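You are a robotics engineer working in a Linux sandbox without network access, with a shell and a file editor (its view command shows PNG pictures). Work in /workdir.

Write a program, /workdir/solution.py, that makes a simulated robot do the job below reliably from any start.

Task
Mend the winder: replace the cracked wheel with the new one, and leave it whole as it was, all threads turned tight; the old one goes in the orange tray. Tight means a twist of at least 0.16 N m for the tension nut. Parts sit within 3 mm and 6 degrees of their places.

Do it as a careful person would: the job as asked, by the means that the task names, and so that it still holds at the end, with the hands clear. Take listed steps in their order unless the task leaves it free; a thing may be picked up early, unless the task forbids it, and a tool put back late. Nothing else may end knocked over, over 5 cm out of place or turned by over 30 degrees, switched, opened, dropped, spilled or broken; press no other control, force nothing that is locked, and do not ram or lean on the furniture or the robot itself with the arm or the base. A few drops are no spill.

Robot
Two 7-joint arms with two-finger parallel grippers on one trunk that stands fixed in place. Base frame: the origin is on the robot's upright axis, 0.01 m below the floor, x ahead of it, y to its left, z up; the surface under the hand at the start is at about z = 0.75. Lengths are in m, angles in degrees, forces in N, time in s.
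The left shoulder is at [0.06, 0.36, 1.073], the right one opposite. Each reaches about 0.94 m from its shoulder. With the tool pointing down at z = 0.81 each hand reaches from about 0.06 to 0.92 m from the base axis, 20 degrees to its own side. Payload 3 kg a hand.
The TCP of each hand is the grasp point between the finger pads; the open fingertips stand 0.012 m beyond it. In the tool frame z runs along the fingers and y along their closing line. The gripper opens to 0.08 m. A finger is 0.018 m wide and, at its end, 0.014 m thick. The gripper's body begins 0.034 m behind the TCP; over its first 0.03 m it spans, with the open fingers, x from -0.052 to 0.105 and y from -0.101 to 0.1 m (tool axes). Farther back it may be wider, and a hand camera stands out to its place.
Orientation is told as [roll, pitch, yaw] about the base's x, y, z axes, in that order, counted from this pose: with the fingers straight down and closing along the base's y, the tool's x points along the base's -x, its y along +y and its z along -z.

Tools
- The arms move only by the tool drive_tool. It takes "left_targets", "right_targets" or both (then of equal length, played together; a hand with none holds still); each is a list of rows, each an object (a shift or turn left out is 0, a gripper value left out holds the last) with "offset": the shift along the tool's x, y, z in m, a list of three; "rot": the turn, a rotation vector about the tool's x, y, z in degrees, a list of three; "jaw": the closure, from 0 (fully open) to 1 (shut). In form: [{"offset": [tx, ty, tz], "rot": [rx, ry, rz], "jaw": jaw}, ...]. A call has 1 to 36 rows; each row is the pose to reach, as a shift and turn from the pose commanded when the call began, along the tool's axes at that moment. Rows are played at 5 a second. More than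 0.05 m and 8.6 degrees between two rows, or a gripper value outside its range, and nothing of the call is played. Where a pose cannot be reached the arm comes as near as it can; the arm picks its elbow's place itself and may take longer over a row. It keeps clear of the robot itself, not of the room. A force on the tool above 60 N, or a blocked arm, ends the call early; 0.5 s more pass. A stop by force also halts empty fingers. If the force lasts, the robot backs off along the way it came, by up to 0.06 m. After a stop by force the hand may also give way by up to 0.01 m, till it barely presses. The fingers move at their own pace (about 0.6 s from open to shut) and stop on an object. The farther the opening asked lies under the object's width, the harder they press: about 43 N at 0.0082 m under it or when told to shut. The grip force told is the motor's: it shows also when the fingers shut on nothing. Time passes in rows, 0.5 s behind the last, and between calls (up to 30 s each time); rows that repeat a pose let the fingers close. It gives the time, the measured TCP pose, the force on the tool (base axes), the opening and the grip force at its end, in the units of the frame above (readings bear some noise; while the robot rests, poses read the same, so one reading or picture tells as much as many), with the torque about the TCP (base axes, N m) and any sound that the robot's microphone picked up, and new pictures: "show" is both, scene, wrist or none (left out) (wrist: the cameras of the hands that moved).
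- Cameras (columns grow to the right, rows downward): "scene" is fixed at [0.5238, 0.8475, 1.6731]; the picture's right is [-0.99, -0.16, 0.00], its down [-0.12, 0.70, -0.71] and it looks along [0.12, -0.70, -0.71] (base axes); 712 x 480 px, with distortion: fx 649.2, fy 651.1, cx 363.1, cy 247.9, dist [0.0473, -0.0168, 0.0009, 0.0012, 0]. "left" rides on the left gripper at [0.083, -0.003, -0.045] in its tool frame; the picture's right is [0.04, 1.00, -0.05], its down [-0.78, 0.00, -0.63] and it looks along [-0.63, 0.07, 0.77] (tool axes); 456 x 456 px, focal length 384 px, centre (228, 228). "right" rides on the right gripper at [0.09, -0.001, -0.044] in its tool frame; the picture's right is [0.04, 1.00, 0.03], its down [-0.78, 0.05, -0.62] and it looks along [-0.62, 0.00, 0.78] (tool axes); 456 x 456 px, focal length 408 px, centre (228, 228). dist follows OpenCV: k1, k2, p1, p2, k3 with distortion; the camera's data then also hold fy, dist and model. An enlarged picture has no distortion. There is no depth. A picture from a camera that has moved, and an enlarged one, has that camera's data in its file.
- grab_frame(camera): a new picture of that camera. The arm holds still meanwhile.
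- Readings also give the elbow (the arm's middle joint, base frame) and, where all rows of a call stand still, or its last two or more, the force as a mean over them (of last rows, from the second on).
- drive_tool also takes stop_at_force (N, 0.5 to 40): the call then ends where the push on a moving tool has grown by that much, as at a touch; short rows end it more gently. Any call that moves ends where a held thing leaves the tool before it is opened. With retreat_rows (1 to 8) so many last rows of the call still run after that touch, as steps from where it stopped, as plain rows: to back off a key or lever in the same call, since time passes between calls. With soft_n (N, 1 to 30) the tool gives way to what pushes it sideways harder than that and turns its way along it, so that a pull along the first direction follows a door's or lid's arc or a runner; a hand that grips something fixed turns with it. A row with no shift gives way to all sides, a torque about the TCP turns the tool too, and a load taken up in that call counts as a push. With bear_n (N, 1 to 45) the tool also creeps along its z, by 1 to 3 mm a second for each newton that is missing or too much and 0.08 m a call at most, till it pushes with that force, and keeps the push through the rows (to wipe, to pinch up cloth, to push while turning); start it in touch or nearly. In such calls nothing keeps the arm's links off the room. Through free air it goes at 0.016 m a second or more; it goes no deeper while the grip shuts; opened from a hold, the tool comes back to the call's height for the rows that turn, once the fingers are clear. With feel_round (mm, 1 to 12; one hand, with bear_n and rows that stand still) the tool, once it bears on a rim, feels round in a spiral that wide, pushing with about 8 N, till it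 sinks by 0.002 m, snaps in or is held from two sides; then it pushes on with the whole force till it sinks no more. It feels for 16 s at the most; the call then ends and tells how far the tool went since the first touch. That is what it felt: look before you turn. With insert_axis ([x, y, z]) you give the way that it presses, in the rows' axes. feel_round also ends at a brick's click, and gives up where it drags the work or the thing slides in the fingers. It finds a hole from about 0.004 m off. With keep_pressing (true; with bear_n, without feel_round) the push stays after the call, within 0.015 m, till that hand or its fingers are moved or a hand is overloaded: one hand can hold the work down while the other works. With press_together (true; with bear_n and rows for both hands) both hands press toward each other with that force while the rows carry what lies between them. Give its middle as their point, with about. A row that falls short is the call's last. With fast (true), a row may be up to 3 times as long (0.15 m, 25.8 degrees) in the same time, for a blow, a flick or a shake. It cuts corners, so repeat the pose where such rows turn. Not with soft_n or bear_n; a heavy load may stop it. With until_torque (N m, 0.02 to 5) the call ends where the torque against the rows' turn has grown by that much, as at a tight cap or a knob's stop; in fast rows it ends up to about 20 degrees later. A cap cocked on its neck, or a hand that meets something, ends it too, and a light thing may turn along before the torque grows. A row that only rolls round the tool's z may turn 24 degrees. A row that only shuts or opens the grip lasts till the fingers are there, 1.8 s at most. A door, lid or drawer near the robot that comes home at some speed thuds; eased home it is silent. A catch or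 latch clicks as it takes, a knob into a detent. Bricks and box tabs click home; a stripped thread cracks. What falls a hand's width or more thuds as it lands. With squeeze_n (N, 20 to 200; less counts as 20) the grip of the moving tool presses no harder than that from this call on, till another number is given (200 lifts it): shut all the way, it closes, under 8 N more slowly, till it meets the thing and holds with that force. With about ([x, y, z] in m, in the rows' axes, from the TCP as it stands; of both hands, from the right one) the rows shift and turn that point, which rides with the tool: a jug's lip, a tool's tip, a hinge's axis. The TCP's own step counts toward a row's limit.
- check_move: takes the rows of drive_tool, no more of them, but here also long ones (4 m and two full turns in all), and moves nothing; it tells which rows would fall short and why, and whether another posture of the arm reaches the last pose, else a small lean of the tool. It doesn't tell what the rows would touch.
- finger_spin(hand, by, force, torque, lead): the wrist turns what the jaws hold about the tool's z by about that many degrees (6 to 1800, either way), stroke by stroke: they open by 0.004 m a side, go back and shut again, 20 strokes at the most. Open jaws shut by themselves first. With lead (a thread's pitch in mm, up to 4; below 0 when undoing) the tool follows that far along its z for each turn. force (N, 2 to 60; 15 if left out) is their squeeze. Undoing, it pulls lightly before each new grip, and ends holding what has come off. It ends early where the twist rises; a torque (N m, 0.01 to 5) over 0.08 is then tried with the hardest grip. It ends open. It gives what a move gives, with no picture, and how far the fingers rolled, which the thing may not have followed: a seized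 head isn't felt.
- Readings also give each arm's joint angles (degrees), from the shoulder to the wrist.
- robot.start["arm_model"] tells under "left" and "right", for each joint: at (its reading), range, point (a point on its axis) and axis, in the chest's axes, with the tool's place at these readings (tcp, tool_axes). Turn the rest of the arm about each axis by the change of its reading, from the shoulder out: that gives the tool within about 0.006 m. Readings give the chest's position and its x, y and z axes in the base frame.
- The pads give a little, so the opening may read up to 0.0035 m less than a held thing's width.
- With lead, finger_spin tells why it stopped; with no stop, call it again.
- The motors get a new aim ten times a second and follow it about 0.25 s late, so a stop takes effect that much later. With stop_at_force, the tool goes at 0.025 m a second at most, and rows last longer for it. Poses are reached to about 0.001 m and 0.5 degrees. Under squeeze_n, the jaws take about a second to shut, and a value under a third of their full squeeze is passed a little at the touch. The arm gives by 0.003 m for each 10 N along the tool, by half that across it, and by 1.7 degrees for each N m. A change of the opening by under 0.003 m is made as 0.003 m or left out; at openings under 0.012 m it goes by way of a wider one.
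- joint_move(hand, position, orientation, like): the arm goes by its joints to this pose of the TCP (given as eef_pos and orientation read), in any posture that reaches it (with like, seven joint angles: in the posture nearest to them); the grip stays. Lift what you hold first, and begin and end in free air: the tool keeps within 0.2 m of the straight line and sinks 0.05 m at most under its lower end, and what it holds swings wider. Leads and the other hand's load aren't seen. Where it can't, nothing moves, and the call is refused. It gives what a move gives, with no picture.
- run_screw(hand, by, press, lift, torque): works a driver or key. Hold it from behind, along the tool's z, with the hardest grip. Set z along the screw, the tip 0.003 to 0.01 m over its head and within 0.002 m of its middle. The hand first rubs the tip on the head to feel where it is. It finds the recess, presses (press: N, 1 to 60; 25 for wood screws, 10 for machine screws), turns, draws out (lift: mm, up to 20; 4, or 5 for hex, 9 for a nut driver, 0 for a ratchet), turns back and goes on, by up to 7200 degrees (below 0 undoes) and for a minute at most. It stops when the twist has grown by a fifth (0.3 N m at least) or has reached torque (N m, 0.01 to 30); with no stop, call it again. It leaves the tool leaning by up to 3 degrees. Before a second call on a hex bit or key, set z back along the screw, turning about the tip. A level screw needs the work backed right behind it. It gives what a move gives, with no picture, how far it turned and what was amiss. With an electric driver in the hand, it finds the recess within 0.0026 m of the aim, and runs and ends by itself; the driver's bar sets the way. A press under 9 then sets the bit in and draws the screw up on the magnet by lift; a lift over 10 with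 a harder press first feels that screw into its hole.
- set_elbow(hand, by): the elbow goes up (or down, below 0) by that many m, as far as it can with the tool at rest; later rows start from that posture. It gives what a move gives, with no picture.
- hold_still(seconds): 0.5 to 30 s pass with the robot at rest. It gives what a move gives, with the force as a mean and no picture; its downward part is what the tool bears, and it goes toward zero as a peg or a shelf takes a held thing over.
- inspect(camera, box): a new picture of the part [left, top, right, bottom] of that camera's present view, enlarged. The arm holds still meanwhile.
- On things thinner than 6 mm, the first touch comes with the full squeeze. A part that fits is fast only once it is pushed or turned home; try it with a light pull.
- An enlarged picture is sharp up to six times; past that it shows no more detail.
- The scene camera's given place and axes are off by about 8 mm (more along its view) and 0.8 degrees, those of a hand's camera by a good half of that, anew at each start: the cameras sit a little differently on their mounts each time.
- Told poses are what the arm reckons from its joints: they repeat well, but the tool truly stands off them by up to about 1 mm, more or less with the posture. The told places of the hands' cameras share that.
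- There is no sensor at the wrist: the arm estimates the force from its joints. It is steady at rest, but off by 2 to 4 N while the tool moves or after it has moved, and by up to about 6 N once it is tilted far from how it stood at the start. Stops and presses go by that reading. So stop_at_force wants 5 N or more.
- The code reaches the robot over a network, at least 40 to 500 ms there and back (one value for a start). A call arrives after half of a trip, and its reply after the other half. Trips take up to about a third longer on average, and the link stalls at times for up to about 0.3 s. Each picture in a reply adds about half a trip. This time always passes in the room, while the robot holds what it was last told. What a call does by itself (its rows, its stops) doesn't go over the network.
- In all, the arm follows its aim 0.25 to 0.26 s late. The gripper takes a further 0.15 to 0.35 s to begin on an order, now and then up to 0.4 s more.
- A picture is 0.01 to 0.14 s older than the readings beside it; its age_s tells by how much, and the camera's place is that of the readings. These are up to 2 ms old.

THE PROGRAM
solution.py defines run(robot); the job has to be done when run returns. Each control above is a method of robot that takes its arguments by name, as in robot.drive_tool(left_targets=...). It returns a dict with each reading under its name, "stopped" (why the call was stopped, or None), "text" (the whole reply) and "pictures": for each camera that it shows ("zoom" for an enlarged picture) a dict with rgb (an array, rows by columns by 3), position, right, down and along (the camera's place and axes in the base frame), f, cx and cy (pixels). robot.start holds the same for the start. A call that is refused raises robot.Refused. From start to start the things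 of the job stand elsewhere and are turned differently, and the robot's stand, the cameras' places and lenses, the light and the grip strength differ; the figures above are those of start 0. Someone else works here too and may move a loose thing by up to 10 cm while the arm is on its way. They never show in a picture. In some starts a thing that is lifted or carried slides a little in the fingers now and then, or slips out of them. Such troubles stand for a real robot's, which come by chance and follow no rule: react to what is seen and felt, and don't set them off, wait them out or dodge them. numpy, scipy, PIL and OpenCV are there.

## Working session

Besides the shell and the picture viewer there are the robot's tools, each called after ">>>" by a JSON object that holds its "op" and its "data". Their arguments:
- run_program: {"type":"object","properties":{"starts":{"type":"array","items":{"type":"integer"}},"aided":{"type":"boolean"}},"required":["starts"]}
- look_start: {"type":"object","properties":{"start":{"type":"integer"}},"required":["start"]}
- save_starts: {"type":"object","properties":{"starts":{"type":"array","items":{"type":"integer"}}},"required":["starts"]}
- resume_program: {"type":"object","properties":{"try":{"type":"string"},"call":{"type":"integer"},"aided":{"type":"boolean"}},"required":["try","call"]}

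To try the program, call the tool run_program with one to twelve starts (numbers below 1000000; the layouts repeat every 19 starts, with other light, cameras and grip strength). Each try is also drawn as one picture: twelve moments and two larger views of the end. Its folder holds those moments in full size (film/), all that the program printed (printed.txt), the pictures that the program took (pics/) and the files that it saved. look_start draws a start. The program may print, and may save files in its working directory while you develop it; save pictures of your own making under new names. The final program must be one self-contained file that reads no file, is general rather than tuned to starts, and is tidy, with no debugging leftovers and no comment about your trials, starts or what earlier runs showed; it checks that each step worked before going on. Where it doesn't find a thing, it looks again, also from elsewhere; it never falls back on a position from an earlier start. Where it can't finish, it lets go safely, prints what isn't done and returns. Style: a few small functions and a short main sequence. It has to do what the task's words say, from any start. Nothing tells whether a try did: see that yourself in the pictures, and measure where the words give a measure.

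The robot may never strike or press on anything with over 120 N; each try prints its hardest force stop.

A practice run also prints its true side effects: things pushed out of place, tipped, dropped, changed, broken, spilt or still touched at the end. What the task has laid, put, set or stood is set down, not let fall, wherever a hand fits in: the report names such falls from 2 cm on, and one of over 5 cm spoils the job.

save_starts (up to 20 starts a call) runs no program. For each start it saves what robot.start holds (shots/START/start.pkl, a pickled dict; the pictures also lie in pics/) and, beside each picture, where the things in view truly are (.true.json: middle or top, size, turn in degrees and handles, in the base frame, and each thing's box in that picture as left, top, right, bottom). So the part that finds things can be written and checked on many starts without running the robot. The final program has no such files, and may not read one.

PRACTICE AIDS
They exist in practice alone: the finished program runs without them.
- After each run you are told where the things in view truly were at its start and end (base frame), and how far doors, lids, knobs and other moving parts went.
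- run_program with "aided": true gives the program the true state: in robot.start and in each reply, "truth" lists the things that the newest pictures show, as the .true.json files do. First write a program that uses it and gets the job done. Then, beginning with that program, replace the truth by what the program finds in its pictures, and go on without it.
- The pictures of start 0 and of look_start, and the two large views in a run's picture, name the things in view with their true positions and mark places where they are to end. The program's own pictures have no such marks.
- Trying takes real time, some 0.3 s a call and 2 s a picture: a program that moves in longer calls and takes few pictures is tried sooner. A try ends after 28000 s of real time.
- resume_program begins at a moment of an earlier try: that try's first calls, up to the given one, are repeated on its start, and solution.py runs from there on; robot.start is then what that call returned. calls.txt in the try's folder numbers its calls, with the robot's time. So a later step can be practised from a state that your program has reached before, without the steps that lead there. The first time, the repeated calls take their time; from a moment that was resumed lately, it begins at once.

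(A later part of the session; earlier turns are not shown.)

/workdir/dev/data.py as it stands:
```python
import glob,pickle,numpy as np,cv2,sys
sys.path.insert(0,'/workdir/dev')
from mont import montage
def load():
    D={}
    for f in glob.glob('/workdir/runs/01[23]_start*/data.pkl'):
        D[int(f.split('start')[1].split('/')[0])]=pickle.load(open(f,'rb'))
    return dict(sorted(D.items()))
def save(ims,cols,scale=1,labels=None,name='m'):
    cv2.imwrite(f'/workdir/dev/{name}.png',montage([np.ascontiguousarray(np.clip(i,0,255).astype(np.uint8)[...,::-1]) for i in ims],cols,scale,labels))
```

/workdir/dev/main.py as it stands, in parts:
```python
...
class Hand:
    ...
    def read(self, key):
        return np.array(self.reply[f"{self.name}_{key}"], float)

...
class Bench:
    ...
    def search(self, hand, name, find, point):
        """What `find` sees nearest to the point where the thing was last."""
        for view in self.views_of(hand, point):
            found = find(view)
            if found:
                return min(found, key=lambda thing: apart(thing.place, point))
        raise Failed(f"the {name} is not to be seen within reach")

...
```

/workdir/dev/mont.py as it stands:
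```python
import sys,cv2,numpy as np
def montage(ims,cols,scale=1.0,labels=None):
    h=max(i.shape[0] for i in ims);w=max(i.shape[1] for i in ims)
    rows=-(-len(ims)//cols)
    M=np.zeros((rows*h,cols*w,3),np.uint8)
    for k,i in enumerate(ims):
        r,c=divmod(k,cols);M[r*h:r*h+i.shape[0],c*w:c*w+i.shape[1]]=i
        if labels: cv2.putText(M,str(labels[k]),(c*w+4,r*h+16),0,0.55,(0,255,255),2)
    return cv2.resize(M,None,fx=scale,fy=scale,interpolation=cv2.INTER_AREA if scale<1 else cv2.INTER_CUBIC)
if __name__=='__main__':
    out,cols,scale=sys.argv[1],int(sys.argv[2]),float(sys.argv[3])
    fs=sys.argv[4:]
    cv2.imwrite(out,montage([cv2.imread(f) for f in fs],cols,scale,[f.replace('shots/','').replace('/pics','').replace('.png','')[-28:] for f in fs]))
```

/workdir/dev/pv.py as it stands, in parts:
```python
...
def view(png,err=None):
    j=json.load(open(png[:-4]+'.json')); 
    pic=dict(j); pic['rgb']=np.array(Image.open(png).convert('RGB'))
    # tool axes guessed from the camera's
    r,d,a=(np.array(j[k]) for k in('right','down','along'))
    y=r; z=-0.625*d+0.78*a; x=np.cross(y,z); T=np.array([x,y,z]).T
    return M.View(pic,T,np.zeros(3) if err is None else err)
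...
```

>>> {"op": "run_program", "data": {"starts": [2,7,12,15,17], "aided": true}}

```text
start 2: the program ran to its end; ended at 873 s after 468 calls; force stops 0; side effects: none; picture: runs/037_start2/film.png
truly, at the start (base frame, m): bobbin winder middle [0.763, 0.165, 0.801], turned -86.0 degrees; new wheel middle [0.812, -0.033, 0.754], turned -18.0 degrees; pressure disc middle [0.763, 0.165, 0.819], turned -86.0 degrees; tension spring middle [0.763, 0.165, 0.833], turned -86.0 degrees; tension nut middle [0.763, 0.165, 0.851], turned -86.0 degrees; cracked wheel middle [0.763, 0.165, 0.808], turned -86.0 degrees; orange tray top [0.687, 0.377, 0.751], turned -96.0 degrees; binding nut middle [0.613, 0.566, 0.771], turned -88.0 degrees; orange tray middle [0.687, 0.377, 0.76], turned -96.0 degrees
truly, at the end (base frame, m): bobbin winder middle [0.764, 0.165, 0.801], turned -88.0 degrees; new wheel middle [0.764, 0.164, 0.808], turned -14.0 degrees; pressure disc middle [0.764, 0.164, 0.819], turned -88.0 degrees; tension spring middle [0.765, 0.163, 0.833], turned -75.0 degrees; tension nut middle [0.764, 0.165, 0.851], turned -155.0 degrees; cracked wheel middle [0.689, 0.378, 0.758], turned -84.0 degrees; orange tray top [0.688, 0.377, 0.751], turned -96.0 degrees

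start 7: the program ran to its end; ended at 823 s after 418 calls; force stops 0; side effects: none; picture: runs/037_start7/film.png
truly, at the start (base frame, m): bobbin winder middle [0.646, 0.209, 0.792], turned -30.0 degrees; new wheel middle [0.716, 0.065, 0.748], turned -106.0 degrees; pressure disc middle [0.646, 0.209, 0.809], turned -30.0 degrees; tension spring middle [0.646, 0.209, 0.822], turned -30.0 degrees; tension nut middle [0.646, 0.209, 0.839], turned -30.0 degrees; cracked wheel middle [0.646, 0.209, 0.799], turned -30.0 degrees; orange tray top [0.565, 0.382, 0.745], turned -63.0 degrees; binding strip middle [0.55, 0.543, 0.761], turned -99.0 degrees; orange tray middle [0.565, 0.382, 0.754], turned -63.0 degrees; card rest middle [0.506, 0.596, 0.749], turned -99.0 degrees; purple lining swatch middle [0.598, 0.629, 0.758], turned -99.0 degrees; cream cotton swatch middle [0.452, 0.651, 0.758], turned -99.0 degrees
truly, at the end (base frame, m): bobbin winder middle [0.645, 0.209, 0.792], turned -30.0 degrees; new wheel middle [0.645, 0.208, 0.799], turned -100.0 degrees; pressure disc middle [0.646, 0.209, 0.809], turned -29.0 degrees; tension spring middle [0.645, 0.209, 0.822], turned -37.0 degrees; tension nut middle [0.645, 0.209, 0.839], turned 155.0 degrees; cracked wheel middle [0.571, 0.382, 0.752], turned -83.0 degrees; orange tray top [0.565, 0.382, 0.745], turned -63.0 degrees; binding nut middle [0.437, 0.56, 0.764], turned -99.0 degrees; binding strip middle [0.55, 0.543, 0.761], turned -99.0 degrees; cream cotton swatch middle [0.452, 0.651, 0.758], turned -99.0 degrees; card rest middle [0.506, 0.596, 0.749], turned -99.0 degrees; orange tray middle [0.565, 0.382, 0.754], turned -63.0 degrees; purple lining swatch middle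 [0.598, 0.629, 0.758], turned -99.0 degrees

start 12: the program ran to its end; ended at 959 s after 483 calls; force stops 0; side effects: none; picture: runs/037_start12/film.png
truly, at the start (base frame, m): bobbin winder middle [0.677, -0.276, 0.795], turned -74.0 degrees; new wheel middle [0.621, -0.498, 0.751], turned -136.0 degrees; pressure disc middle [0.677, -0.276, 0.813], turned -74.0 degrees; tension spring middle [0.677, -0.276, 0.826], turned -74.0 degrees; tension nut middle [0.677, -0.276, 0.843], turned -74.0 degrees; cracked wheel middle [0.677, -0.276, 0.802], turned -74.0 degrees; orange tray top [0.666, -0.041, 0.748], turned -87.0 degrees; binding nut middle [0.697, 0.127, 0.767], turned -100.0 degrees; orange tray middle [0.666, -0.041, 0.756], turned -87.0 degrees; cream cotton swatch middle [0.713, 0.217, 0.762], turned -100.0 degrees; card rest middle [0.773, 0.16, 0.752], turned -100.0 degrees; binding strip middle [0.823, 0.105, 0.765], turned -100.0 degrees; purple lining swatch middle [0.876, 0.189, 0.762], turned -100.0 degrees
truly, at the end (base frame, m): bobbin winder middle [0.678, -0.276, 0.795], turned -74.0 degrees; new wheel middle [0.678, -0.276, 0.802], turned 157.0 degrees; pressure disc middle [0.678, -0.276, 0.813], turned 144.0 degrees; tension spring middle [0.677, -0.276, 0.826], turned -76.0 degrees; tension nut middle [0.678, -0.276, 0.843], turned -108.0 degrees

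start 15: the program ran to its end; ended at 857 s after 467 calls; force stops 0; side effects: none; picture: runs/037_start15/film.png
truly, at the start (base frame, m): bobbin winder middle [0.702, 0.011, 0.801], turned -81.0 degrees; new wheel middle [0.724, -0.228, 0.755], turned 31.0 degrees; pressure disc middle [0.702, 0.011, 0.82], turned -81.0 degrees; tension spring middle [0.702, 0.011, 0.834], turned -81.0 degrees; tension nut middle [0.702, 0.011, 0.852], turned -81.0 degrees; cracked wheel middle [0.702, 0.011, 0.809], turned -81.0 degrees; orange tray top [0.692, 0.235, 0.752], turned -97.0 degrees; binding nut middle [0.646, 0.364, 0.77], turned -56.0 degrees; orange tray middle [0.692, 0.235, 0.76], turned -97.0 degrees; cream cotton swatch middle [0.593, 0.444, 0.764], turned -56.0 degrees; cone holder middle [0.796, -0.464, 0.765], turned -95.0 degrees; card rest middle [0.671, 0.439, 0.755], turned -56.0 degrees; binding strip middle [0.742, 0.429, 0.767], turned -56.0 degrees
truly, at the end (base frame, m): cracked wheel middle [0.696, 0.235, 0.759], turned -59.0 degrees; orange tray top [0.692, 0.235, 0.752], turned -97.0 degrees

start 17: the program ran to its end; ended at 941 s after 488 calls; force stops 0; side effects: none; picture: runs/037_start17/film.png
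truly, at the start (base frame, m): bobbin winder middle [0.767, -0.038, 0.794], turned -83.0 degrees; new wheel middle [0.78, -0.175, 0.751], turned -114.0 degrees; pressure disc middle [0.767, -0.038, 0.812], turned -83.0 degrees; tension spring middle [0.767, -0.038, 0.825], turned -83.0 degrees; tension nut middle [0.767, -0.038, 0.842], turned -83.0 degrees; cracked wheel middle [0.767, -0.038, 0.801], turned -83.0 degrees; orange tray top [0.751, 0.156, 0.748], turned -84.0 degrees; orange tray middle [0.751, 0.156, 0.758], turned -84.0 degrees; binding nut middle [0.736, 0.332, 0.766], turned -83.0 degrees; cream cotton swatch middle [0.726, 0.419, 0.761], turned -83.0 degrees
truly, at the end (base frame, m): bobbin winder middle [0.767, -0.038, 0.794], turned -82.0 degrees; new wheel middle [0.767, -0.038, 0.801], turned 173.0 degrees; pressure disc middle [0.767, -0.038, 0.812], turned -82.0 degrees; tension spring middle [0.767, -0.039, 0.825], turned 19.0 degrees; tension nut middle [0.767, -0.038, 0.842], turned -151.0 degrees; cracked wheel middle [0.756, 0.153, 0.755], turned -93.0 degrees; orange tray top [0.751, 0.156, 0.749], turned -84.0 degrees
```

```bash
cd /workdir && cp dev/main.py solution.py && sed -i 's/|tighten|/|/; s/ev\[:12\]/ev[:20]/' dev/sm.py && python dev/sm.py 037 | cut -c1-520
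```

```text
037_start2 872.5 #468  END cpu 13 picks 11 dyaw -2.0 tq 0.27 0.36 0.4 0.5 | 421.2:Slipped@set_down 558.8:Slipped@pick_up 576.5:turn_over 
037_start7 823.2 #418  END cpu 11 picks 6 dyaw 0.0 tq -0.03 0.17 0.22 0.67 | 233.2:Slipped@set_down 420.5:Slipped@pick_up 
037_start12 959.2 #483  END cpu 13 picks 13 dyaw 0.0 tq -0.01 -0.1 0.02 0.23 | 244.7:stay11.7/9.4 301.1:Slipped@set_down 322.7:Slipped@pick_up 443.7:Slipped@pick_up 482.1:spiral 505.3:Slipped@pick_up 523.1:Slipped@pick_up 
037_start15 856.9 #467  END cpu 13 picks 13 dyaw 0.0 tq -0.04 -0.04 0.0 0.41 | 186.7:Slipped@set_down 203.9:turn_over 368.1:Slipped@set_down 557.3:spiral 
037_start17 941.2 #488  END cpu 13 picks 11 dyaw 1.0 tq 0.14 0.17 0.3 0.44 | 247.6:Slipped@set_down 265.5:stand_up 474.0:Slipped@set_down 
```

```bash
cd /workdir && cmp dev/main.py solution.py && wc -l solution.py && cp dev/main.py dev/main_038.py
```

```text
1120 solution.py
```

>>> {"op": "run_program", "data": {"starts": [136,137,138,139,140,141,142,143,144,145,146,147]}}

```text
start 136: the program ran to its end; ended at 853 s after 379 calls; force stops 0; side effects: none; picture: runs/038_start136/film.png
truly, at the start (base frame, m): bobbin winder middle [0.667, -0.032, 0.8], turned -96.0 degrees; new wheel middle [0.602, -0.227, 0.754], turned 111.0 degrees; pressure disc middle [0.667, -0.032, 0.818], turned -96.0 degrees; tension spring middle [0.667, -0.032, 0.832], turned -96.0 degrees; tension nut middle [0.667, -0.032, 0.85], turned -96.0 degrees; cracked wheel middle [0.667, -0.032, 0.807], turned -96.0 degrees; orange tray top [0.654, 0.175, 0.751], turned -96.0 degrees; orange tray middle [0.654, 0.175, 0.76], turned -96.0 degrees; binding nut middle [0.623, 0.404, 0.77], turned -113.0 degrees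; binding strip middle [0.729, 0.36, 0.766], turned -113.0 degrees; card rest middle [0.697, 0.42, 0.755], turned -113.0 degrees; cream cotton swatch middle [0.657, 0.483, 0.764], turned -113.0 degrees; purple lining swatch middle [0.794, 0.426, 0.764], turned -113.0 degrees
truly, at the end (base frame, m): bobbin winder middle [0.667, -0.032, 0.8], turned -96.0 degrees; new wheel middle [0.667, -0.032, 0.807], turned 57.0 degrees; pressure disc middle [0.667, -0.032, 0.818], turned -95.0 degrees; tension spring middle [0.667, -0.031, 0.832], turned -97.0 degrees; tension nut middle [0.667, -0.032, 0.85], turned -128.0 degrees; cracked wheel middle [0.659, 0.173, 0.758], turned -106.0 degrees; orange tray top [0.655, 0.175, 0.751], turned -96.0 degrees

start 137: the program ran to its end; ended at 753 s after 418 calls; force stops 0; side effects: none; picture: runs/038_start137/film.png
truly, at the start (base frame, m): bobbin winder middle [0.617, 0.012, 0.786], turned -55.0 degrees; new wheel middle [0.65, -0.219, 0.742], turned -125.0 degrees; pressure disc middle [0.617, 0.012, 0.804], turned -55.0 degrees; tension spring middle [0.617, 0.012, 0.817], turned -55.0 degrees; tension nut middle [0.617, 0.012, 0.834], turned -55.0 degrees; cracked wheel middle [0.617, 0.012, 0.793], turned -55.0 degrees; orange tray top [0.57, 0.212, 0.74], turned -86.0 degrees; binding nut middle [0.473, 0.384, 0.76], turned -76.0 degrees; orange tray middle [0.57, 0.212, 0.749], turned -86.0 degrees; binding strip middle [0.582, 0.411, 0.756], turned -76.0 degrees; card rest middle [0.521, 0.445, 0.744], turned -76.0 degrees; cream cotton swatch middle [0.45, 0.477, 0.754], turned -76.0 degrees; purple lining swatch middle [0.592, 0.512, 0.754], turned -76.0 degrees; cone holder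 middle [0.779, -0.429, 0.752], turned -42.0 degrees; cone holder middle [0.882, -0.407, 0.752], turned -62.0 degrees
truly, at the end (base frame, m): bobbin winder middle [0.618, 0.012, 0.786], turned -55.0 degrees; new wheel middle [0.618, 0.011, 0.793], turned -107.0 degrees; pressure disc middle [0.618, 0.012, 0.804], turned -54.0 degrees; tension spring middle [0.616, 0.011, 0.817], turned -61.0 degrees; tension nut middle [0.618, 0.012, 0.834], turned -36.0 degrees; cracked wheel middle [0.573, 0.216, 0.746], turned -53.0 degrees; orange tray top [0.571, 0.212, 0.74], turned -86.0 degrees; cream cotton swatch middle [0.45, 0.477, 0.754], turned -76.0 degrees; binding nut middle [0.473, 0.384, 0.76], turned -76.0 degrees; card rest middle [0.521, 0.445, 0.744], turned -76.0 degrees; binding strip middle [0.582, 0.411, 0.756], turned -76.0 degrees; purple lining swatch middle [0.592, 0.512, 0.754], turned -76.0 degrees; swatch book back middle [0.49, 0.632, 0.758], turned -85.0 degrees

start 138: the program ran to its end; ended at 715 s after 353 calls; force stops 0; side effects: none; picture: runs/038_start138/film.png
truly, at the start (base frame, m): bobbin winder middle [0.421, 0.009, 0.784], turned -80.0 degrees; new wheel middle [0.646, -0.092, 0.74], turned 167.0 degrees; pressure disc middle [0.421, 0.009, 0.803], turned -80.0 degrees; tension nut middle [0.421, 0.009, 0.833], turned -80.0 degrees; cracked wheel middle [0.421, 0.009, 0.792], turned -80.0 degrees; orange tray top [0.574, 0.131, 0.737], turned -112.0 degrees; orange tray middle [0.574, 0.131, 0.745], turned -112.0 degrees; cone holder middle [0.662, -0.369, 0.751], turned -110.0 degrees; binding strip middle [0.533, 0.446, 0.753], turned -67.0 degrees; binding nut middle [0.419, 0.398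, 0.756], turned -67.0 degrees; leaflet middle [0.842, 0.148, 0.863], turned -70.0 degrees; cone holder middle [0.785, -0.344, 0.751], turned -19.0 degrees; card rest middle [0.463, 0.464, 0.741], turned -67.0 degrees; purple lining swatch middle [0.532, 0.541, 0.751], turned -67.0 degrees; cream cotton swatch middle [0.385, 0.479, 0.751], turned -67.0 degrees; cone pad middle [0.683, -0.503, 0.737], turned -79.0 degrees
truly, at the end (base frame, m): bobbin winder middle [0.421, 0.009, 0.784], turned -80.0 degrees; new wheel middle [0.422, 0.009, 0.792], turned -151.0 degrees; pressure disc middle [0.421, 0.009, 0.803], turned -79.0 degrees; tension spring middle [0.42, 0.01, 0.816], turned -80.0 degrees; tension nut middle [0.421, 0.009, 0.833], turned -31.0 degrees; cracked wheel middle [0.576, 0.13, 0.743], turned -94.0 degrees; orange tray top [0.576, 0.13, 0.737], turned -112.0 degrees; cream cotton swatch middle [0.385, 0.479, 0.751], turned -67.0 degrees; binding nut middle [0.419, 0.398, 0.756], turned -67.0 degrees; card rest middle [0.463, 0.464, 0.741], turned -67.0 degrees; binding strip middle [0.533, 0.446, 0.753], turned -67.0 degrees; purple lining swatch middle [0.532, 0.541, 0.751], turned -67.0 degrees; swatch book back middle [0.45, 0.677, 0.752], turned -64.0 degrees

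start 139: the program ran to its end; ended at 732 s after 370 calls; force stops 0; side effects: none; picture: runs/038_start139/film.png
truly, at the start (base frame, m): bobbin winder middle [0.754, 0.055, 0.796], turned -82.0 degrees; new wheel middle [0.608, 0.122, 0.753], turned 69.0 degrees; pressure disc middle [0.754, 0.055, 0.814], turned -82.0 degrees; tension spring middle [0.754, 0.055, 0.827], turned -82.0 degrees; tension nut middle [0.754, 0.055, 0.844], turned -82.0 degrees; cracked wheel middle [0.754, 0.055, 0.804], turned -82.0 degrees; orange tray top [0.623, 0.251, 0.75], turned -88.0 degrees; orange tray middle [0.623, 0.251, 0.76], turned -88.0 degrees; binding strip middle [0.635, 0.438, 0.766], turned -104.0 degrees; binding nut middle [0.526, 0.465, 0.77], turned -104.0 degrees; card rest middle [0.595, 0.492, 0.754], turned -104.0 degrees; purple lining swatch middle [0.688, 0.513, 0.764], turned -104.0 degrees; cream cotton swatch middle [0.547, 0.548, 0.764], turned -104.0 degrees; cone holder middle [0.834, -0.387, 0.763], turned -99.0 degrees
truly, at the end (base frame, m): bobbin winder middle [0.755, 0.055, 0.796], turned -80.0 degrees; new wheel middle [0.756, 0.054, 0.804], turned 98.0 degrees; pressure disc middle [0.755, 0.054, 0.814], turned -80.0 degrees; tension spring middle [0.756, 0.054, 0.827], turned -81.0 degrees; tension nut middle [0.755, 0.055, 0.844], turned 118.0 degrees; cracked wheel middle [0.627, 0.251, 0.757], turned -96.0 degrees; orange tray top [0.624, 0.251, 0.75], turned -88.0 degrees; card rest middle [0.595, 0.492, 0.754], turned -104.0 degrees; binding strip middle [0.635, 0.438, 0.766], turned -104.0 degrees

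start 140: the program ran to its end; ended at 818 s after 454 calls; force stops 0; side effects: none; picture: runs/038_start140/film.png
truly, at the start (base frame, m): bobbin winder middle [0.646, 0.209, 0.792], turned -30.0 degrees; new wheel middle [0.716, 0.065, 0.748], turned -106.0 degrees; pressure disc middle [0.646, 0.209, 0.809], turned -30.0 degrees; tension spring middle [0.646, 0.209, 0.822], turned -30.0 degrees; tension nut middle [0.646, 0.209, 0.839], turned -30.0 degrees; cracked wheel middle [0.646, 0.209, 0.799], turned -30.0 degrees; orange tray top [0.565, 0.382, 0.745], turned -63.0 degrees; binding strip middle [0.55, 0.543, 0.761], turned -99.0 degrees; binding nut middle [0.437, 0.56, 0.764], turned -99.0 degrees; orange tray middle [0.565, 0.382, 0.754], turned -63.0 degrees; card rest middle [0.506, 0.596, 0.749], turned -99.0 degrees; purple lining swatch middle [0.598, 0.629, 0.758], turned -99.0 degrees; cream cotton swatch middle [0.452, 0.651, 0.758], turned -99.0 degrees; swatch book back middle [0.458, 0.776, 0.762], turned -92.0 degrees
truly, at the end (base frame, m): bobbin winder middle [0.645, 0.209, 0.792], turned -30.0 degrees; new wheel middle [0.644, 0.209, 0.799], turned -26.0 degrees; pressure disc middle [0.645, 0.21, 0.809], turned -30.0 degrees; tension spring middle [0.645, 0.212, 0.822], turned -9.0 degrees; tension nut middle [0.645, 0.209, 0.839], turned 154.0 degrees; cracked wheel middle [0.569, 0.381, 0.752], turned -82.0 degrees; orange tray top [0.566, 0.381, 0.745], turned -63.0 degrees; binding nut middle [0.437, 0.56, 0.764], turned -99.0 degrees; binding strip middle [0.55, 0.543, 0.761], turned -99.0 degrees; cream cotton swatch middle [0.452, 0.651, 0.758], turned -99.0 degrees; card rest middle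 [0.506, 0.596, 0.749], turned -99.0 degrees; orange tray middle [0.566, 0.381, 0.754], turned -63.0 degrees; purple lining swatch middle [0.598, 0.629, 0.758], turned -99.0 degrees

start 141: the program ran to its end; ended at 674 s after 312 calls; force stops 0; side effects: none; picture: runs/038_start141/film.png
truly, at the start (base frame, m): bobbin winder middle [0.658, -0.181, 0.791], turned -79.0 degrees; new wheel middle [0.829, -0.186, 0.745], turned -161.0 degrees; pressure disc middle [0.658, -0.181, 0.81], turned -79.0 degrees; tension spring middle [0.658, -0.181, 0.823], turned -79.0 degrees; tension nut middle [0.658, -0.181, 0.841], turned -79.0 degrees; cracked wheel middle [0.658, -0.181, 0.799], turned -79.0 degrees; orange tray top [0.682, 0.057, 0.742], turned -100.0 degrees; binding nut middle [0.71, 0.235, 0.763], turned -124.0 degrees; orange tray middle [0.682, 0.057, 0.75], turned -100.0 degrees; binding strip middle [0.808, 0.167, 0.76], turned -124.0 degrees; card rest middle [0.79, 0.237, 0.747], turned -124.0 degrees; cream cotton swatch middle [0.764, 0.313, 0.757], turned -124.0 degrees; purple lining swatch middle [0.891, 0.226, 0.757], turned -124.0 degrees; cone holder middle [0.738, -0.607, 0.757], turned -76.0 degrees
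truly, at the end (base frame, m): bobbin winder middle [0.661, -0.181, 0.791], turned -77.0 degrees; new wheel middle [0.661, -0.181, 0.799], turned 165.0 degrees; pressure disc middle [0.66, -0.181, 0.81], turned -77.0 degrees; tension spring middle [0.661, -0.181, 0.823], turned -78.0 degrees; tension nut middle [0.661, -0.181, 0.841], turned -96.0 degrees; cracked wheel middle [0.685, 0.06, 0.749], turned -81.0 degrees; orange tray top [0.683, 0.058, 0.742], turned -100.0 degrees

start 142: the program ran to its end; ended at 1018 s after 519 calls; force stops 0; side effects: none; picture: runs/038_start142/film.png
truly, at the start (base frame, m): bobbin winder middle [0.603, 0.007, 0.787], turned -91.0 degrees; new wheel middle [0.634, -0.146, 0.744], turned -168.0 degrees; pressure disc middle [0.603, 0.007, 0.805], turned -91.0 degrees; tension spring middle [0.603, 0.007, 0.817], turned -91.0 degrees; tension nut middle [0.603, 0.007, 0.834], turned -91.0 degrees; cracked wheel middle [0.603, 0.007, 0.794], turned -91.0 degrees; orange tray top [0.639, 0.209, 0.742], turned -74.0 degrees; orange tray middle [0.639, 0.209, 0.75], turned -74.0 degrees; binding nut middle [0.604, 0.432, 0.762], turned -107.0 degrees; binding strip middle [0.713, 0.398, 0.759], turned -107.0 degrees; card rest middle [0.676, 0.454, 0.746], turned -107.0 degrees; cream cotton swatch middle [0.63, 0.514, 0.756], turned -107.0 degrees; purple lining swatch middle [0.771, 0.47, 0.756], turned -107.0 degrees; leaflet middle [0.879, 0.054, 0.875], turned -93.0 degrees
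truly, at the end (base frame, m): bobbin winder middle [0.604, 0.007, 0.787], turned -92.0 degrees; new wheel middle [0.604, 0.007, 0.794], turned 103.0 degrees; pressure disc middle [0.603, 0.008, 0.805], turned -91.0 degrees; tension spring middle [0.604, 0.008, 0.817], turned -91.0 degrees; tension nut middle [0.604, 0.007, 0.834], turned 108.0 degrees; cracked wheel middle [0.644, 0.207, 0.748], turned -79.0 degrees; orange tray top [0.639, 0.209, 0.742], turned -74.0 degrees; binding nut middle [0.604, 0.432, 0.762], turned -107.0 degrees; cream cotton swatch middle [0.63, 0.514, 0.756], turned -107.0 degrees

start 143: the program ran to its end; ended at 888 s after 418 calls; force stops 0; side effects: none; picture: runs/038_start143/film.png
truly, at the start (base frame, m): bobbin winder middle [0.772, -0.077, 0.793], turned -110.0 degrees; new wheel middle [0.774, -0.247, 0.746], turned 125.0 degrees; pressure disc middle [0.772, -0.077, 0.812], turned -110.0 degrees; tension spring middle [0.772, -0.077, 0.826], turned -110.0 degrees; tension nut middle [0.772, -0.077, 0.844], turned -110.0 degrees; cracked wheel middle [0.772, -0.077, 0.801], turned -110.0 degrees; orange tray top [0.744, 0.141, 0.743], turned -71.0 degrees; binding nut middle [0.674, 0.33, 0.762], turned -120.0 degrees; orange tray middle [0.744, 0.141, 0.751], turned -71.0 degrees; binding strip middle [0.779, 0.27, 0.759], turned -120.0 degrees; card rest middle [0.753, 0.337, 0.747], turned -120.0 degrees; cream cotton swatch middle [0.719, 0.409, 0.756], turned -120.0 degrees; purple lining swatch middle [0.856, 0.331, 0.756], turned -120.0 degrees
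truly, at the end (base frame, m): bobbin winder middle [0.772, -0.076, 0.793], turned -110.0 degrees; new wheel middle [0.772, -0.075, 0.801], turned 120.0 degrees; pressure disc middle [0.772, -0.076, 0.812], turned -88.0 degrees; tension spring middle [0.772, -0.075, 0.826], turned -111.0 degrees; tension nut middle [0.772, -0.076, 0.844], turned -159.0 degrees; cracked wheel middle [0.75, 0.138, 0.75], turned -6.0 degrees; orange tray top [0.744, 0.141, 0.743], turned -71.0 degrees

start 144: the program ran to its end; ended at 899 s after 500 calls; force stops 0; side effects: none; picture: runs/038_start144/film.png
truly, at the start (base frame, m): bobbin winder middle [0.723, -0.009, 0.781], turned -93.0 degrees; new wheel middle [0.845, 0.081, 0.737], turned 155.0 degrees; pressure disc middle [0.723, -0.009, 0.799], turned -93.0 degrees; tension spring middle [0.723, -0.009, 0.812], turned -93.0 degrees; tension nut middle [0.723, -0.009, 0.829], turned -93.0 degrees; cracked wheel middle [0.723, -0.009, 0.788], turned -93.0 degrees; orange tray top [0.766, 0.177, 0.734], turned -81.0 degrees; binding nut middle [0.718, 0.357, 0.753], turned -123.0 degrees; orange tray middle [0.766, 0.177, 0.742], turned -81.0 degrees; binding strip middle [0.815, 0.293, 0.75], turned -123.0 degrees; card rest middle [0.796, 0.361, 0.738], turned -123.0 degrees; cream cotton swatch middle [0.769, 0.433, 0.748], turned -123.0 degrees
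truly, at the end (base frame, m): bobbin winder middle [0.726, -0.009, 0.781], turned -94.0 degrees; new wheel middle [0.726, -0.009, 0.788], turned -178.0 degrees; pressure disc middle [0.726, -0.009, 0.799], turned -93.0 degrees; tension spring middle [0.726, -0.008, 0.812], turned -94.0 degrees; tension nut middle [0.726, -0.009, 0.829], turned -81.0 degrees; cracked wheel middle [0.77, 0.175, 0.741], turned 155.0 degrees; orange tray top [0.766, 0.177, 0.734], turned -81.0 degrees

start 145: the program ran to its end; ended at 778 s after 391 calls; force stops 0; side effects: none; picture: runs/038_start145/film.png
truly, at the start (base frame, m): bobbin winder middle [0.677, -0.276, 0.795], turned -74.0 degrees; new wheel middle [0.621, -0.498, 0.751], turned -136.0 degrees; pressure disc middle [0.677, -0.276, 0.813], turned -74.0 degrees; tension spring middle [0.677, -0.276, 0.826], turned -74.0 degrees; tension nut middle [0.677, -0.276, 0.843], turned -74.0 degrees; cracked wheel middle [0.677, -0.276, 0.802], turned -74.0 degrees; orange tray top [0.666, -0.041, 0.748], turned -87.0 degrees; orange tray middle [0.666, -0.041, 0.756], turned -87.0 degrees; binding nut middle [0.697, 0.127, 0.767], turned -100.0 degrees; binding strip middle [0.823, 0.105, 0.765], turned -100.0 degrees; cream cotton swatch middle [0.713, 0.217, 0.762], turned -100.0 degrees; card rest middle [0.773, 0.16, 0.752], turned -100.0 degrees
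truly, at the end (base frame, m): bobbin winder middle [0.678, -0.276, 0.795], turned -74.0 degrees; new wheel middle [0.679, -0.275, 0.802], turned -110.0 degrees; pressure disc middle [0.679, -0.276, 0.813], turned -74.0 degrees; tension spring middle [0.679, -0.276, 0.826], turned -81.0 degrees; tension nut middle [0.678, -0.276, 0.843], turned -119.0 degrees; cracked wheel middle [0.669, -0.039, 0.754], turned -88.0 degrees; orange tray top [0.666, -0.041, 0.748], turned -87.0 degrees

start 146: the program ran to its end; ended at 961 s after 460 calls; force stops 0; side effects: none; picture: runs/038_start146/film.png
truly, at the start (base frame, m): bobbin winder middle [0.734, 0.078, 0.802], turned -122.0 degrees; new wheel middle [0.728, -0.102, 0.755], turned 180.0 degrees; pressure disc middle [0.734, 0.078, 0.821], turned -122.0 degrees; tension spring middle [0.734, 0.078, 0.835], turned -122.0 degrees; tension nut middle [0.734, 0.078, 0.854], turned -122.0 degrees; cracked wheel middle [0.734, 0.078, 0.81], turned -122.0 degrees; orange tray top [0.574, 0.15, 0.752], turned -167.0 degrees; cone holder middle [0.592, -0.351, 0.765], turned -59.0 degrees; binding nut middle [0.698, 0.471, 0.77], turned -94.0 degrees; orange tray middle [0.574, 0.15, 0.761], turned -167.0 degrees; binding strip middle [0.809, 0.464, 0.768], turned -94.0 degrees; cream cotton swatch middle [0.704, 0.56, 0.765], turned -94.0 degrees; card rest middle [0.761, 0.511, 0.756], turned -94.0 degrees; cone pad middle [0.548, -0.466, 0.752], turned -105.0 degrees; cone holder middle [0.739, -0.401, 0.765], turned -96.0 degrees
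truly, at the end (base frame, m): bobbin winder middle [0.734, 0.078, 0.802], turned -123.0 degrees; new wheel middle [0.734, 0.077, 0.81], turned 145.0 degrees; pressure disc middle [0.733, 0.078, 0.821], turned -123.0 degrees; tension spring middle [0.733, 0.078, 0.835], turned -124.0 degrees; tension nut middle [0.734, 0.078, 0.854], turned -45.0 degrees; cracked wheel middle [0.578, 0.148, 0.759], turned -123.0 degrees; orange tray top [0.574, 0.15, 0.752], turned -167.0 degrees; cone pad middle [0.525, -0.553, 0.752], turned -105.0 degrees; cone pad middle [0.548, -0.466, 0.752], turned -105.0 degrees; cone holder middle [0.592, -0.351, 0.765], turned -59.0 degrees; cone pad middle [0.635, -0.489, 0.752], turned -105.0 degrees

start 147: the program ran to its end; ended at 742 s after 374 calls; force stops 0; side effects: none; picture: runs/038_start147/film.png
truly, at the start (base frame, m): bobbin winder middle [0.703, 0.151, 0.799], turned -114.0 degrees; new wheel middle [0.597, 0.002, 0.753], turned -11.0 degrees; pressure disc middle [0.703, 0.151, 0.818], turned -114.0 degrees; tension spring middle [0.703, 0.151, 0.832], turned -114.0 degrees; tension nut middle [0.703, 0.151, 0.85], turned -114.0 degrees; cracked wheel middle [0.703, 0.151, 0.807], turned -114.0 degrees; orange tray top [0.581, 0.377, 0.75], turned -70.0 degrees; orange tray middle [0.581, 0.377, 0.759], turned -70.0 degrees; binding strip middle [0.643, 0.507, 0.766], turned -121.0 degrees; cone holder middle [0.781, -0.324, 0.763], turned -59.0 degrees; card rest middle [0.617, 0.572, 0.754], turned -121.0 degrees; purple lining swatch middle [0.716, 0.56, 0.763], turned -121.0 degrees
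truly, at the end (base frame, m): bobbin winder middle [0.703, 0.151, 0.799], turned -114.0 degrees; new wheel middle [0.703, 0.151, 0.807], turned -81.0 degrees; pressure disc middle [0.703, 0.151, 0.818], turned -102.0 degrees; tension spring middle [0.702, 0.151, 0.832], turned -121.0 degrees; tension nut middle [0.703, 0.151, 0.85], turned 32.0 degrees; cracked wheel middle [0.583, 0.376, 0.757], turned -39.0 degrees; orange tray top [0.581, 0.377, 0.75], turned -70.0 degrees; orange tray middle [0.581, 0.377, 0.759], turned -70.0 degrees; cream cotton swatch middle [0.584, 0.641, 0.763], turned -121.0 degrees; binding strip middle [0.643, 0.507, 0.766], turned -121.0 degrees; card rest middle [0.617, 0.572, 0.754], turned -121.0 degrees
```

```bash
cd /workdir && grep -n grab runs/038_start140/calls.txt | tail -22 | awk '{printf "%s@%s ",$1,$2}'; echo; cat > dev/t15.py <<'EOF'
import sys; sys.path.insert(0,'/workdir/dev')
from pv import *
from data import save
import cv2
run=sys.argv[1]; c=np.array(sys.argv[2:5],float)
P=sorted(glob.glob(f'/workdir/runs/{run}/pics/*.png'),key=lambda p:int(os.path.basename(p).split('_')[0]))[-16:]
I=[];T=[]
for p in P:
    v=view(p); l=(c-v.eye)@v.axes.T; px=v.middle+v.focal*l[:2]/l[2]
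    if l[2]>0 and (px>0).all() and (px<456).all():
        r=int(v.focal*0.03/l[2]); I.append(cv2.resize(cv2.getRectSubPix(np.uint8(v.rgb),(2*r,2*r),tuple(map(float,px))),(300,300),interpolation=cv2.INTER_CUBIC)); T.append(os.path.basename(p))
I=[np.uint8(255*(i/255)**0.6) for i in I]
save(I[-8:],4,1,T[-8:])
EOF
python dev/t15.py 038_start140 0.645 0.209 0.822
```

```text
172:172@296.9 179:179@314.3 185:185@325.2 187:187@326.4 189:189@328.5 192:192@332.8 195:195@335.9 200:200@347.3 209:209@368.4 211:211@370.3 213:213@374.0 216:216@379.3 221:221@390.0 230:230@409.9 233:233@412.9 238:238@423.9 253:253@454.8 255:255@456.3 257:257@458.1 262:262@468.4 450:450@812.9 451:451@813.2 
```

View /workdir/dev/m.png

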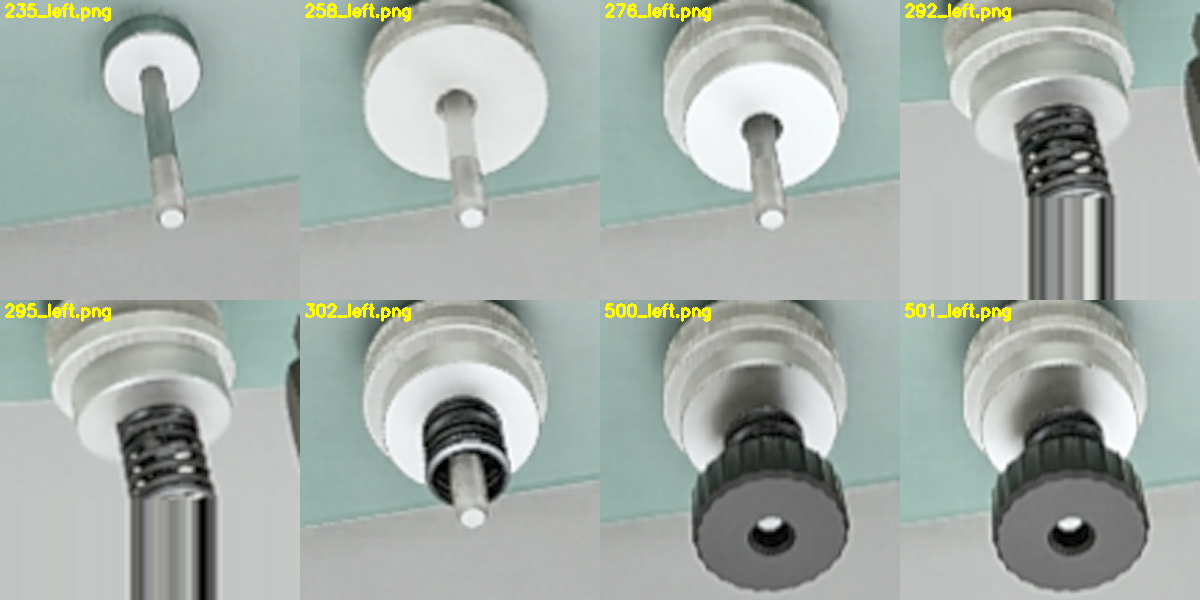

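```bash
cd /workdir && cat > dev/sp.py <<'EOF'
import glob,re,sys,numpy as np
for a in sys.argv[1:]:
  for f in sorted(glob.glob(f'/workdir/runs/{a}*/log.txt')):
    L=open(f).read().split('\n'); on=False; W=None; out=[]; last=''
    for l in L:
        m=re.search(r'TRUE bobbin winder (\[.*?\])',l)
        if m: W=np.array(eval(m[1]))
        m=re.search(r'TRUE tension spring (\[.*?\]) (\S+) (\S+)',l)
        if m:
            S=np.array(eval(m[1])); cur='(%d,%d)y%d'%(*np.round((S-W)[:2]*1e3),float(m[2])) if W is not None else ''
            if on: out.append(' '.join(last.split()[1:2]+[x[:5] for x in last.split()[4:6] if not x.startswith('0.')])+' '+cur)
        if '> screw_on' in l and W is not None: on=True; out.append('start'+cur)
        if ' . ' in l: last=l
    if len(out)>2: print(f.split('/')[-2][:3]+f.split('/')[-2][8:],' | '.join(out[:8]),'..',out[-1][-12:],len(out))
EOF
python dev/sp.py 037 029 025 | cut -c1-330
```

```text
037t12 start(-1,1)y-75 | #336 28 until (-1,0)y-76 | #385 36 until (-1,0)y-76 .. l (-1,0)y-76 3
037t2 start(0,-1)y-71 | #371 36 until (0,0)y-71 | #376 1 squee (0,-1)y-71 | #378 36 until (0,-1)y-72 | #383 1 squee (0,-1)y-72 | #385 36 until (1,-1)y-72 | #390 1 squee (0,-1)y-72 | #403 1 (1,-1)y-72 .. 1 (1,-2)y-75 18
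029t64 start(1,0)y-32 | #291 1 squee (0,1)y-32 | #300 36 until (0,0)y-32 .. il (0,0)y-32 3
029t65 start(0,0)y-79 | #266 2 (-1,-1)y-79 | #267 1 squee (0,-1)y-79 | #270 1 squee (0,0)y-79 | #358 1 (3,0)y-60 | #394 1 squee (3,1)y-60 | #429 1 squee (3,0)y-60 .. ee (3,0)y-60 7
029t68 start(0,-1)y-94 | #357 22 stop_ (0,-1)y-91 | #359 27 until (0,-1)y-91 | #393 1 (0,-1)y-91 | #419 18 until (0,-1)y-91 .. l (0,-1)y-91 5
029t69 start(0,1)y-75 | #295 22 stop_ (0,0)y-75 | #313 36 until (1,0)y-75 | #325 1 squee (1,1)y-75 | #355 36 until (1,0)y-75 .. il (1,0)y-75 5
029t74 start(0,1)y-68 | #323 27 until (-1,1)y-68 | #325 2 (0,0)y-68 | #326 2 (-1,1)y-68 | #333 36 until (0,0)y-68 | #338 1 squee (0,1)y-68 | #382 36 until (0,0)y-68 | #383 18 until (-1,0)y-68 ..  1 (0,0)y-68 9
025t48 start(1,-1)y-59 | #356 1 squee (1,1)y-58 | start(1,1)y-58 .. art(1,1)y-58 3
025t49 start(0,0)y-100 | #388 36 until (0,0)y-101 | #393 1 squee (0,-1)y-101 | #408 3 bear_ (1,-1)y-101 | #442 1 squee (1,0)y-100 .. e (1,0)y-100 5
025t50 start(0,0)y-162 | start(0,0)y-162 | #305 36 until (1,0)y-162 | #326 36 until (0,-1)y-162 | #327 19 until (1,0)y-162 | #340 36 until (1,0)y-162 | #369 18 until (1,0)y-164 | #370 1 squee (0,-1)y-164 .. e (0,0)y-165 12
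025t52 start(0,0)y-113 | #309 1 squee (-1,0)y-113 | #339 36 until (0,0)y-113 .. l (0,0)y-113 3
025t53 start(0,0)y-81 | #307 6 (1,-1)y-168 | start(1,-1)y-168 | #378 1 squee (-2,2)y-168 | start(-2,2)y-168 | #460 1 squee (-2,2)y-168 | #470 19 until (-3,3)y-168 | #518 1 squee (-2,3)y-168 ..  (-2,3)y-168 8
025t54 start(-1,0)y-38 | #315 27 until (0,0)y-38 | #317 2 (0,0)y-38 | #416 1 squee (2,2)y-39 .. ee (2,2)y-39 4
025t57 start(0,-1)y-53 | #310 28 until (0,-1)y-54 | #311 2 (-1,0)y-54 | #312 2 (0,0)y-53 | #313 2 (0,-1)y-53 | #314 1 squee (0,-1)y-54 | #331 1 squee (0,-1)y-54 | #340 36 until (0,-1)y-54 .. 1 (0,-1)y-54 11
```

```bash
cd /workdir && cmp dev/main.py solution.py; grep -E "#(35[2-9]|36[0-1]) " runs/029_start65/log.txt | sed 's/ q [-0-9 ]*/ /' | cut -c1-150; echo; grep -E "#(41[2-8]) " runs/025_start54/log.txt | sed 's/ q [-0-9 ]*/ /'| cut -c1-150; echo; grep -E "#(37[6-9]) " runs/025_start53/log.txt | sed 's/ q [-0-9 ]*/ /'| cut -c1-150
```

```text
661.1 #352      . r 3  0.6570 -0.1803 h0.1099 [0.3, 0.1, -162.7] F [-0.3, 1.5, 0.3] Mz -0.05 w 0.0394 0.1 
662.1 #353      . r 2  0.6565 -0.1811 h0.1108 [-0.2, 0.0, -163.1] F [0.4, 1.3, 0.2] Mz -0.14 w 0.0394 0.1 
663.5 #354      . r 1 squee=30 0.6563 -0.1808 h0.1109 [-0.2, 0.0, -163.1] F [0.3, 1.3, 0.1] Mz -0.11 w 0.0285 30.4 
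663.5 #354      TRUE pressure disc [0.658, -0.182, 0.81] -77.0 0 [0.806, 0.814]
663.5 #354    > tighten right nut -0.065
664.3 #355       . r 1 squee=200 0.6563 -0.1808 h0.1109 [-0.2, 0.0, -163.1] F [0.2, 1.1, 0.1] Mz -0.12 w 0.0285 29.7 
665.5 #356       . r 3 bear_=15 0.6563 -0.1808 h0.1109 [-0.2, 0.1, -163.1] F [-5.8, -0.5, 15.3] Mz -0.12 w 0.0285 30.0 
666.3 #357       . r 1  0.6563 -0.1808 h0.1109 [0.0, 0.1, -164.6] F [-4.3, 0.4, 13.8] Mz -0.07 w 0.0285 30.0 
666.3 #357       TRUE tension nut [0.658, -0.181, 0.843] 14.0 0 [0.835, 0.851]
667.1 #358       . r 1  0.6563 -0.1808 h0.1109 [0.2, 0.1, -166.0] F [-5.2, 0.1, 14.2] Mz -0.03 w 0.0285 30.2 
667.1 #358       TRUE tension spring [0.661, -0.181, 0.823] -60.0 0 [0.814, 0.833]
667.9 #359       . r 1  0.6564 -0.1807 h0.1109 [0.2, 0.0, -167.5] F [-6.7, 0.4, 13.9] Mz 0.07 w 0.0285 30.6 
667.9 #359       TRUE tension nut [0.658, -0.181, 0.843] 11.0 0 [0.835, 0.851]
668.6 #360       . r 1  0.6564 -0.1807 h0.1109 [0.2, 0.0, -169.0] F [-6.3, -0.1, 15.6] Mz 0.06 w 0.0285 29.9 
668.6 #360       TRUE tension nut [0.658, -0.181, 0.843] 9.0 0 [0.835, 0.851]
669.4 #361       . r 1  0.6564 -0.1807 h0.1109 [0.3, -0.1, -170.6] F [-6.8, 0.4, 16.0] Mz 0.09 w 0.0285 29.8 

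805.9 #412       . r 1  0.5554 -0.0024 h0.1105 [-0.3, 0.1, -162.0] F [-4.0, -7.3, 16.5] Mz 0.11 w 0.0277 45.6
806.8 #413       . r 1  0.5554 -0.0024 h0.1105 [-0.4, 0.2, -163.6] F [-3.9, -4.2, 15.0] Mz 0.08 w 0.0277 45.0
806.8 #413       TRUE tension nut [0.555, -0.002, 0.836] -2.0 0 [0.829, 0.844]
806.8 #413    < tighten False
808.0 #414      . r 3 bear_=15 0.5554 -0.0024 h0.1105 [-0.5, 0.2, -163.6] F [-3.9, -4.1, 15.0] Mz 0.04 w 0.0277 45.3
812.7 #415      . r 36 until=0.28 0.5553 -0.0026 h0.1103 [-0.2, 0.1, 126.1] F [0.3, -1.4, 2.8] Mz -0.06 w 0.0277 45.6 TORQUE
812.7 #415      TRUE tension nut [0.555, -0.002, 0.836] -72.0 0 [0.828, 0.844]
814.0 #416      . r 1 squee=30 0.5552 -0.0026 h0.1102 [-0.2, 0.1, 126.1] F [1.9, -0.2, 1.2] Mz 0.14 w 0.0389 0.1
814.0 #416      TRUE bobbin winder [0.556, -0.002, 0.786] -54.0 0 [0.734, 0.839]
814.0 #416      TRUE new wheel [0.556, -0.002, 0.794] 103.0 0 [0.787, 0.801]
814.0 #416      TRUE pressure disc [0.556, -0.002, 0.805] -148.0 180 [0.801, 0.809]
814.0 #416      TRUE tension spring [0.558, 0.0, 0.819] -39.0 0 [0.809, 0.828]
814.0 #416      TRUE tension nut [0.556, -0.002, 0.836] -72.0 0 [0.828, 0.844]
815.4 #417      . r 4  0.5554 -0.0026 h0.1100 [0.1, 0.4, -143.7] F [1.0, -0.1, 1.7] Mz 0.08 w 0.0389 0.2
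816.5 #418      . r 2  0.5551 -0.0025 h0.1098 [-0.1, -0.3, -144.1] F [0.8, -2.0, 3.6] Mz 0.11 w 0.0389 0.0

790.9 #376        . r 2  0.7032 0.0099 h0.1140 [-0.3, 0.1, -60.2] F [-1.1, -6.7, -0.9] Mz -0.28 w 0.0289 30.5
792.2 #377        . r 2  0.7031 0.0099 h0.1142 [0.3, -0.2, -60.4] F [0.7, -6.5, -2.3] Mz -0.15 w 0.0289 30.1
792.2 #377        TRUE tension nut [0.705, 0.007, 0.859] 78.0 143 [0.84, 0.878]
792.2 #377     < comes_off False
792.2 #377    < start_thread True
794.0 #378      . r 1 squee=30 0.7031 0.0099 h0.1143 [0.3, -0.2, -60.4] F [0.7, -0.3, -0.7] Mz -0.16 w 0.0398 0.0
794.0 #378      TRUE pressure disc [0.703, 0.01, 0.82] -80.0 0 [0.816, 0.824]
794.0 #378      TRUE tension spring [0.7, 0.013, 0.834] -168.0 0 [0.824, 0.843]
794.0 #378      TRUE tension nut [0.735, -0.019, 0.801] 8.0 0 [0.793, 0.809]
797.2 #379      . r 12  0.7034 0.0127 h0.1161 [0.1, 0.6, -149.2] F [0.0, -3.1, -0.1] Mz -0.26 w 0.0398 0.0
```

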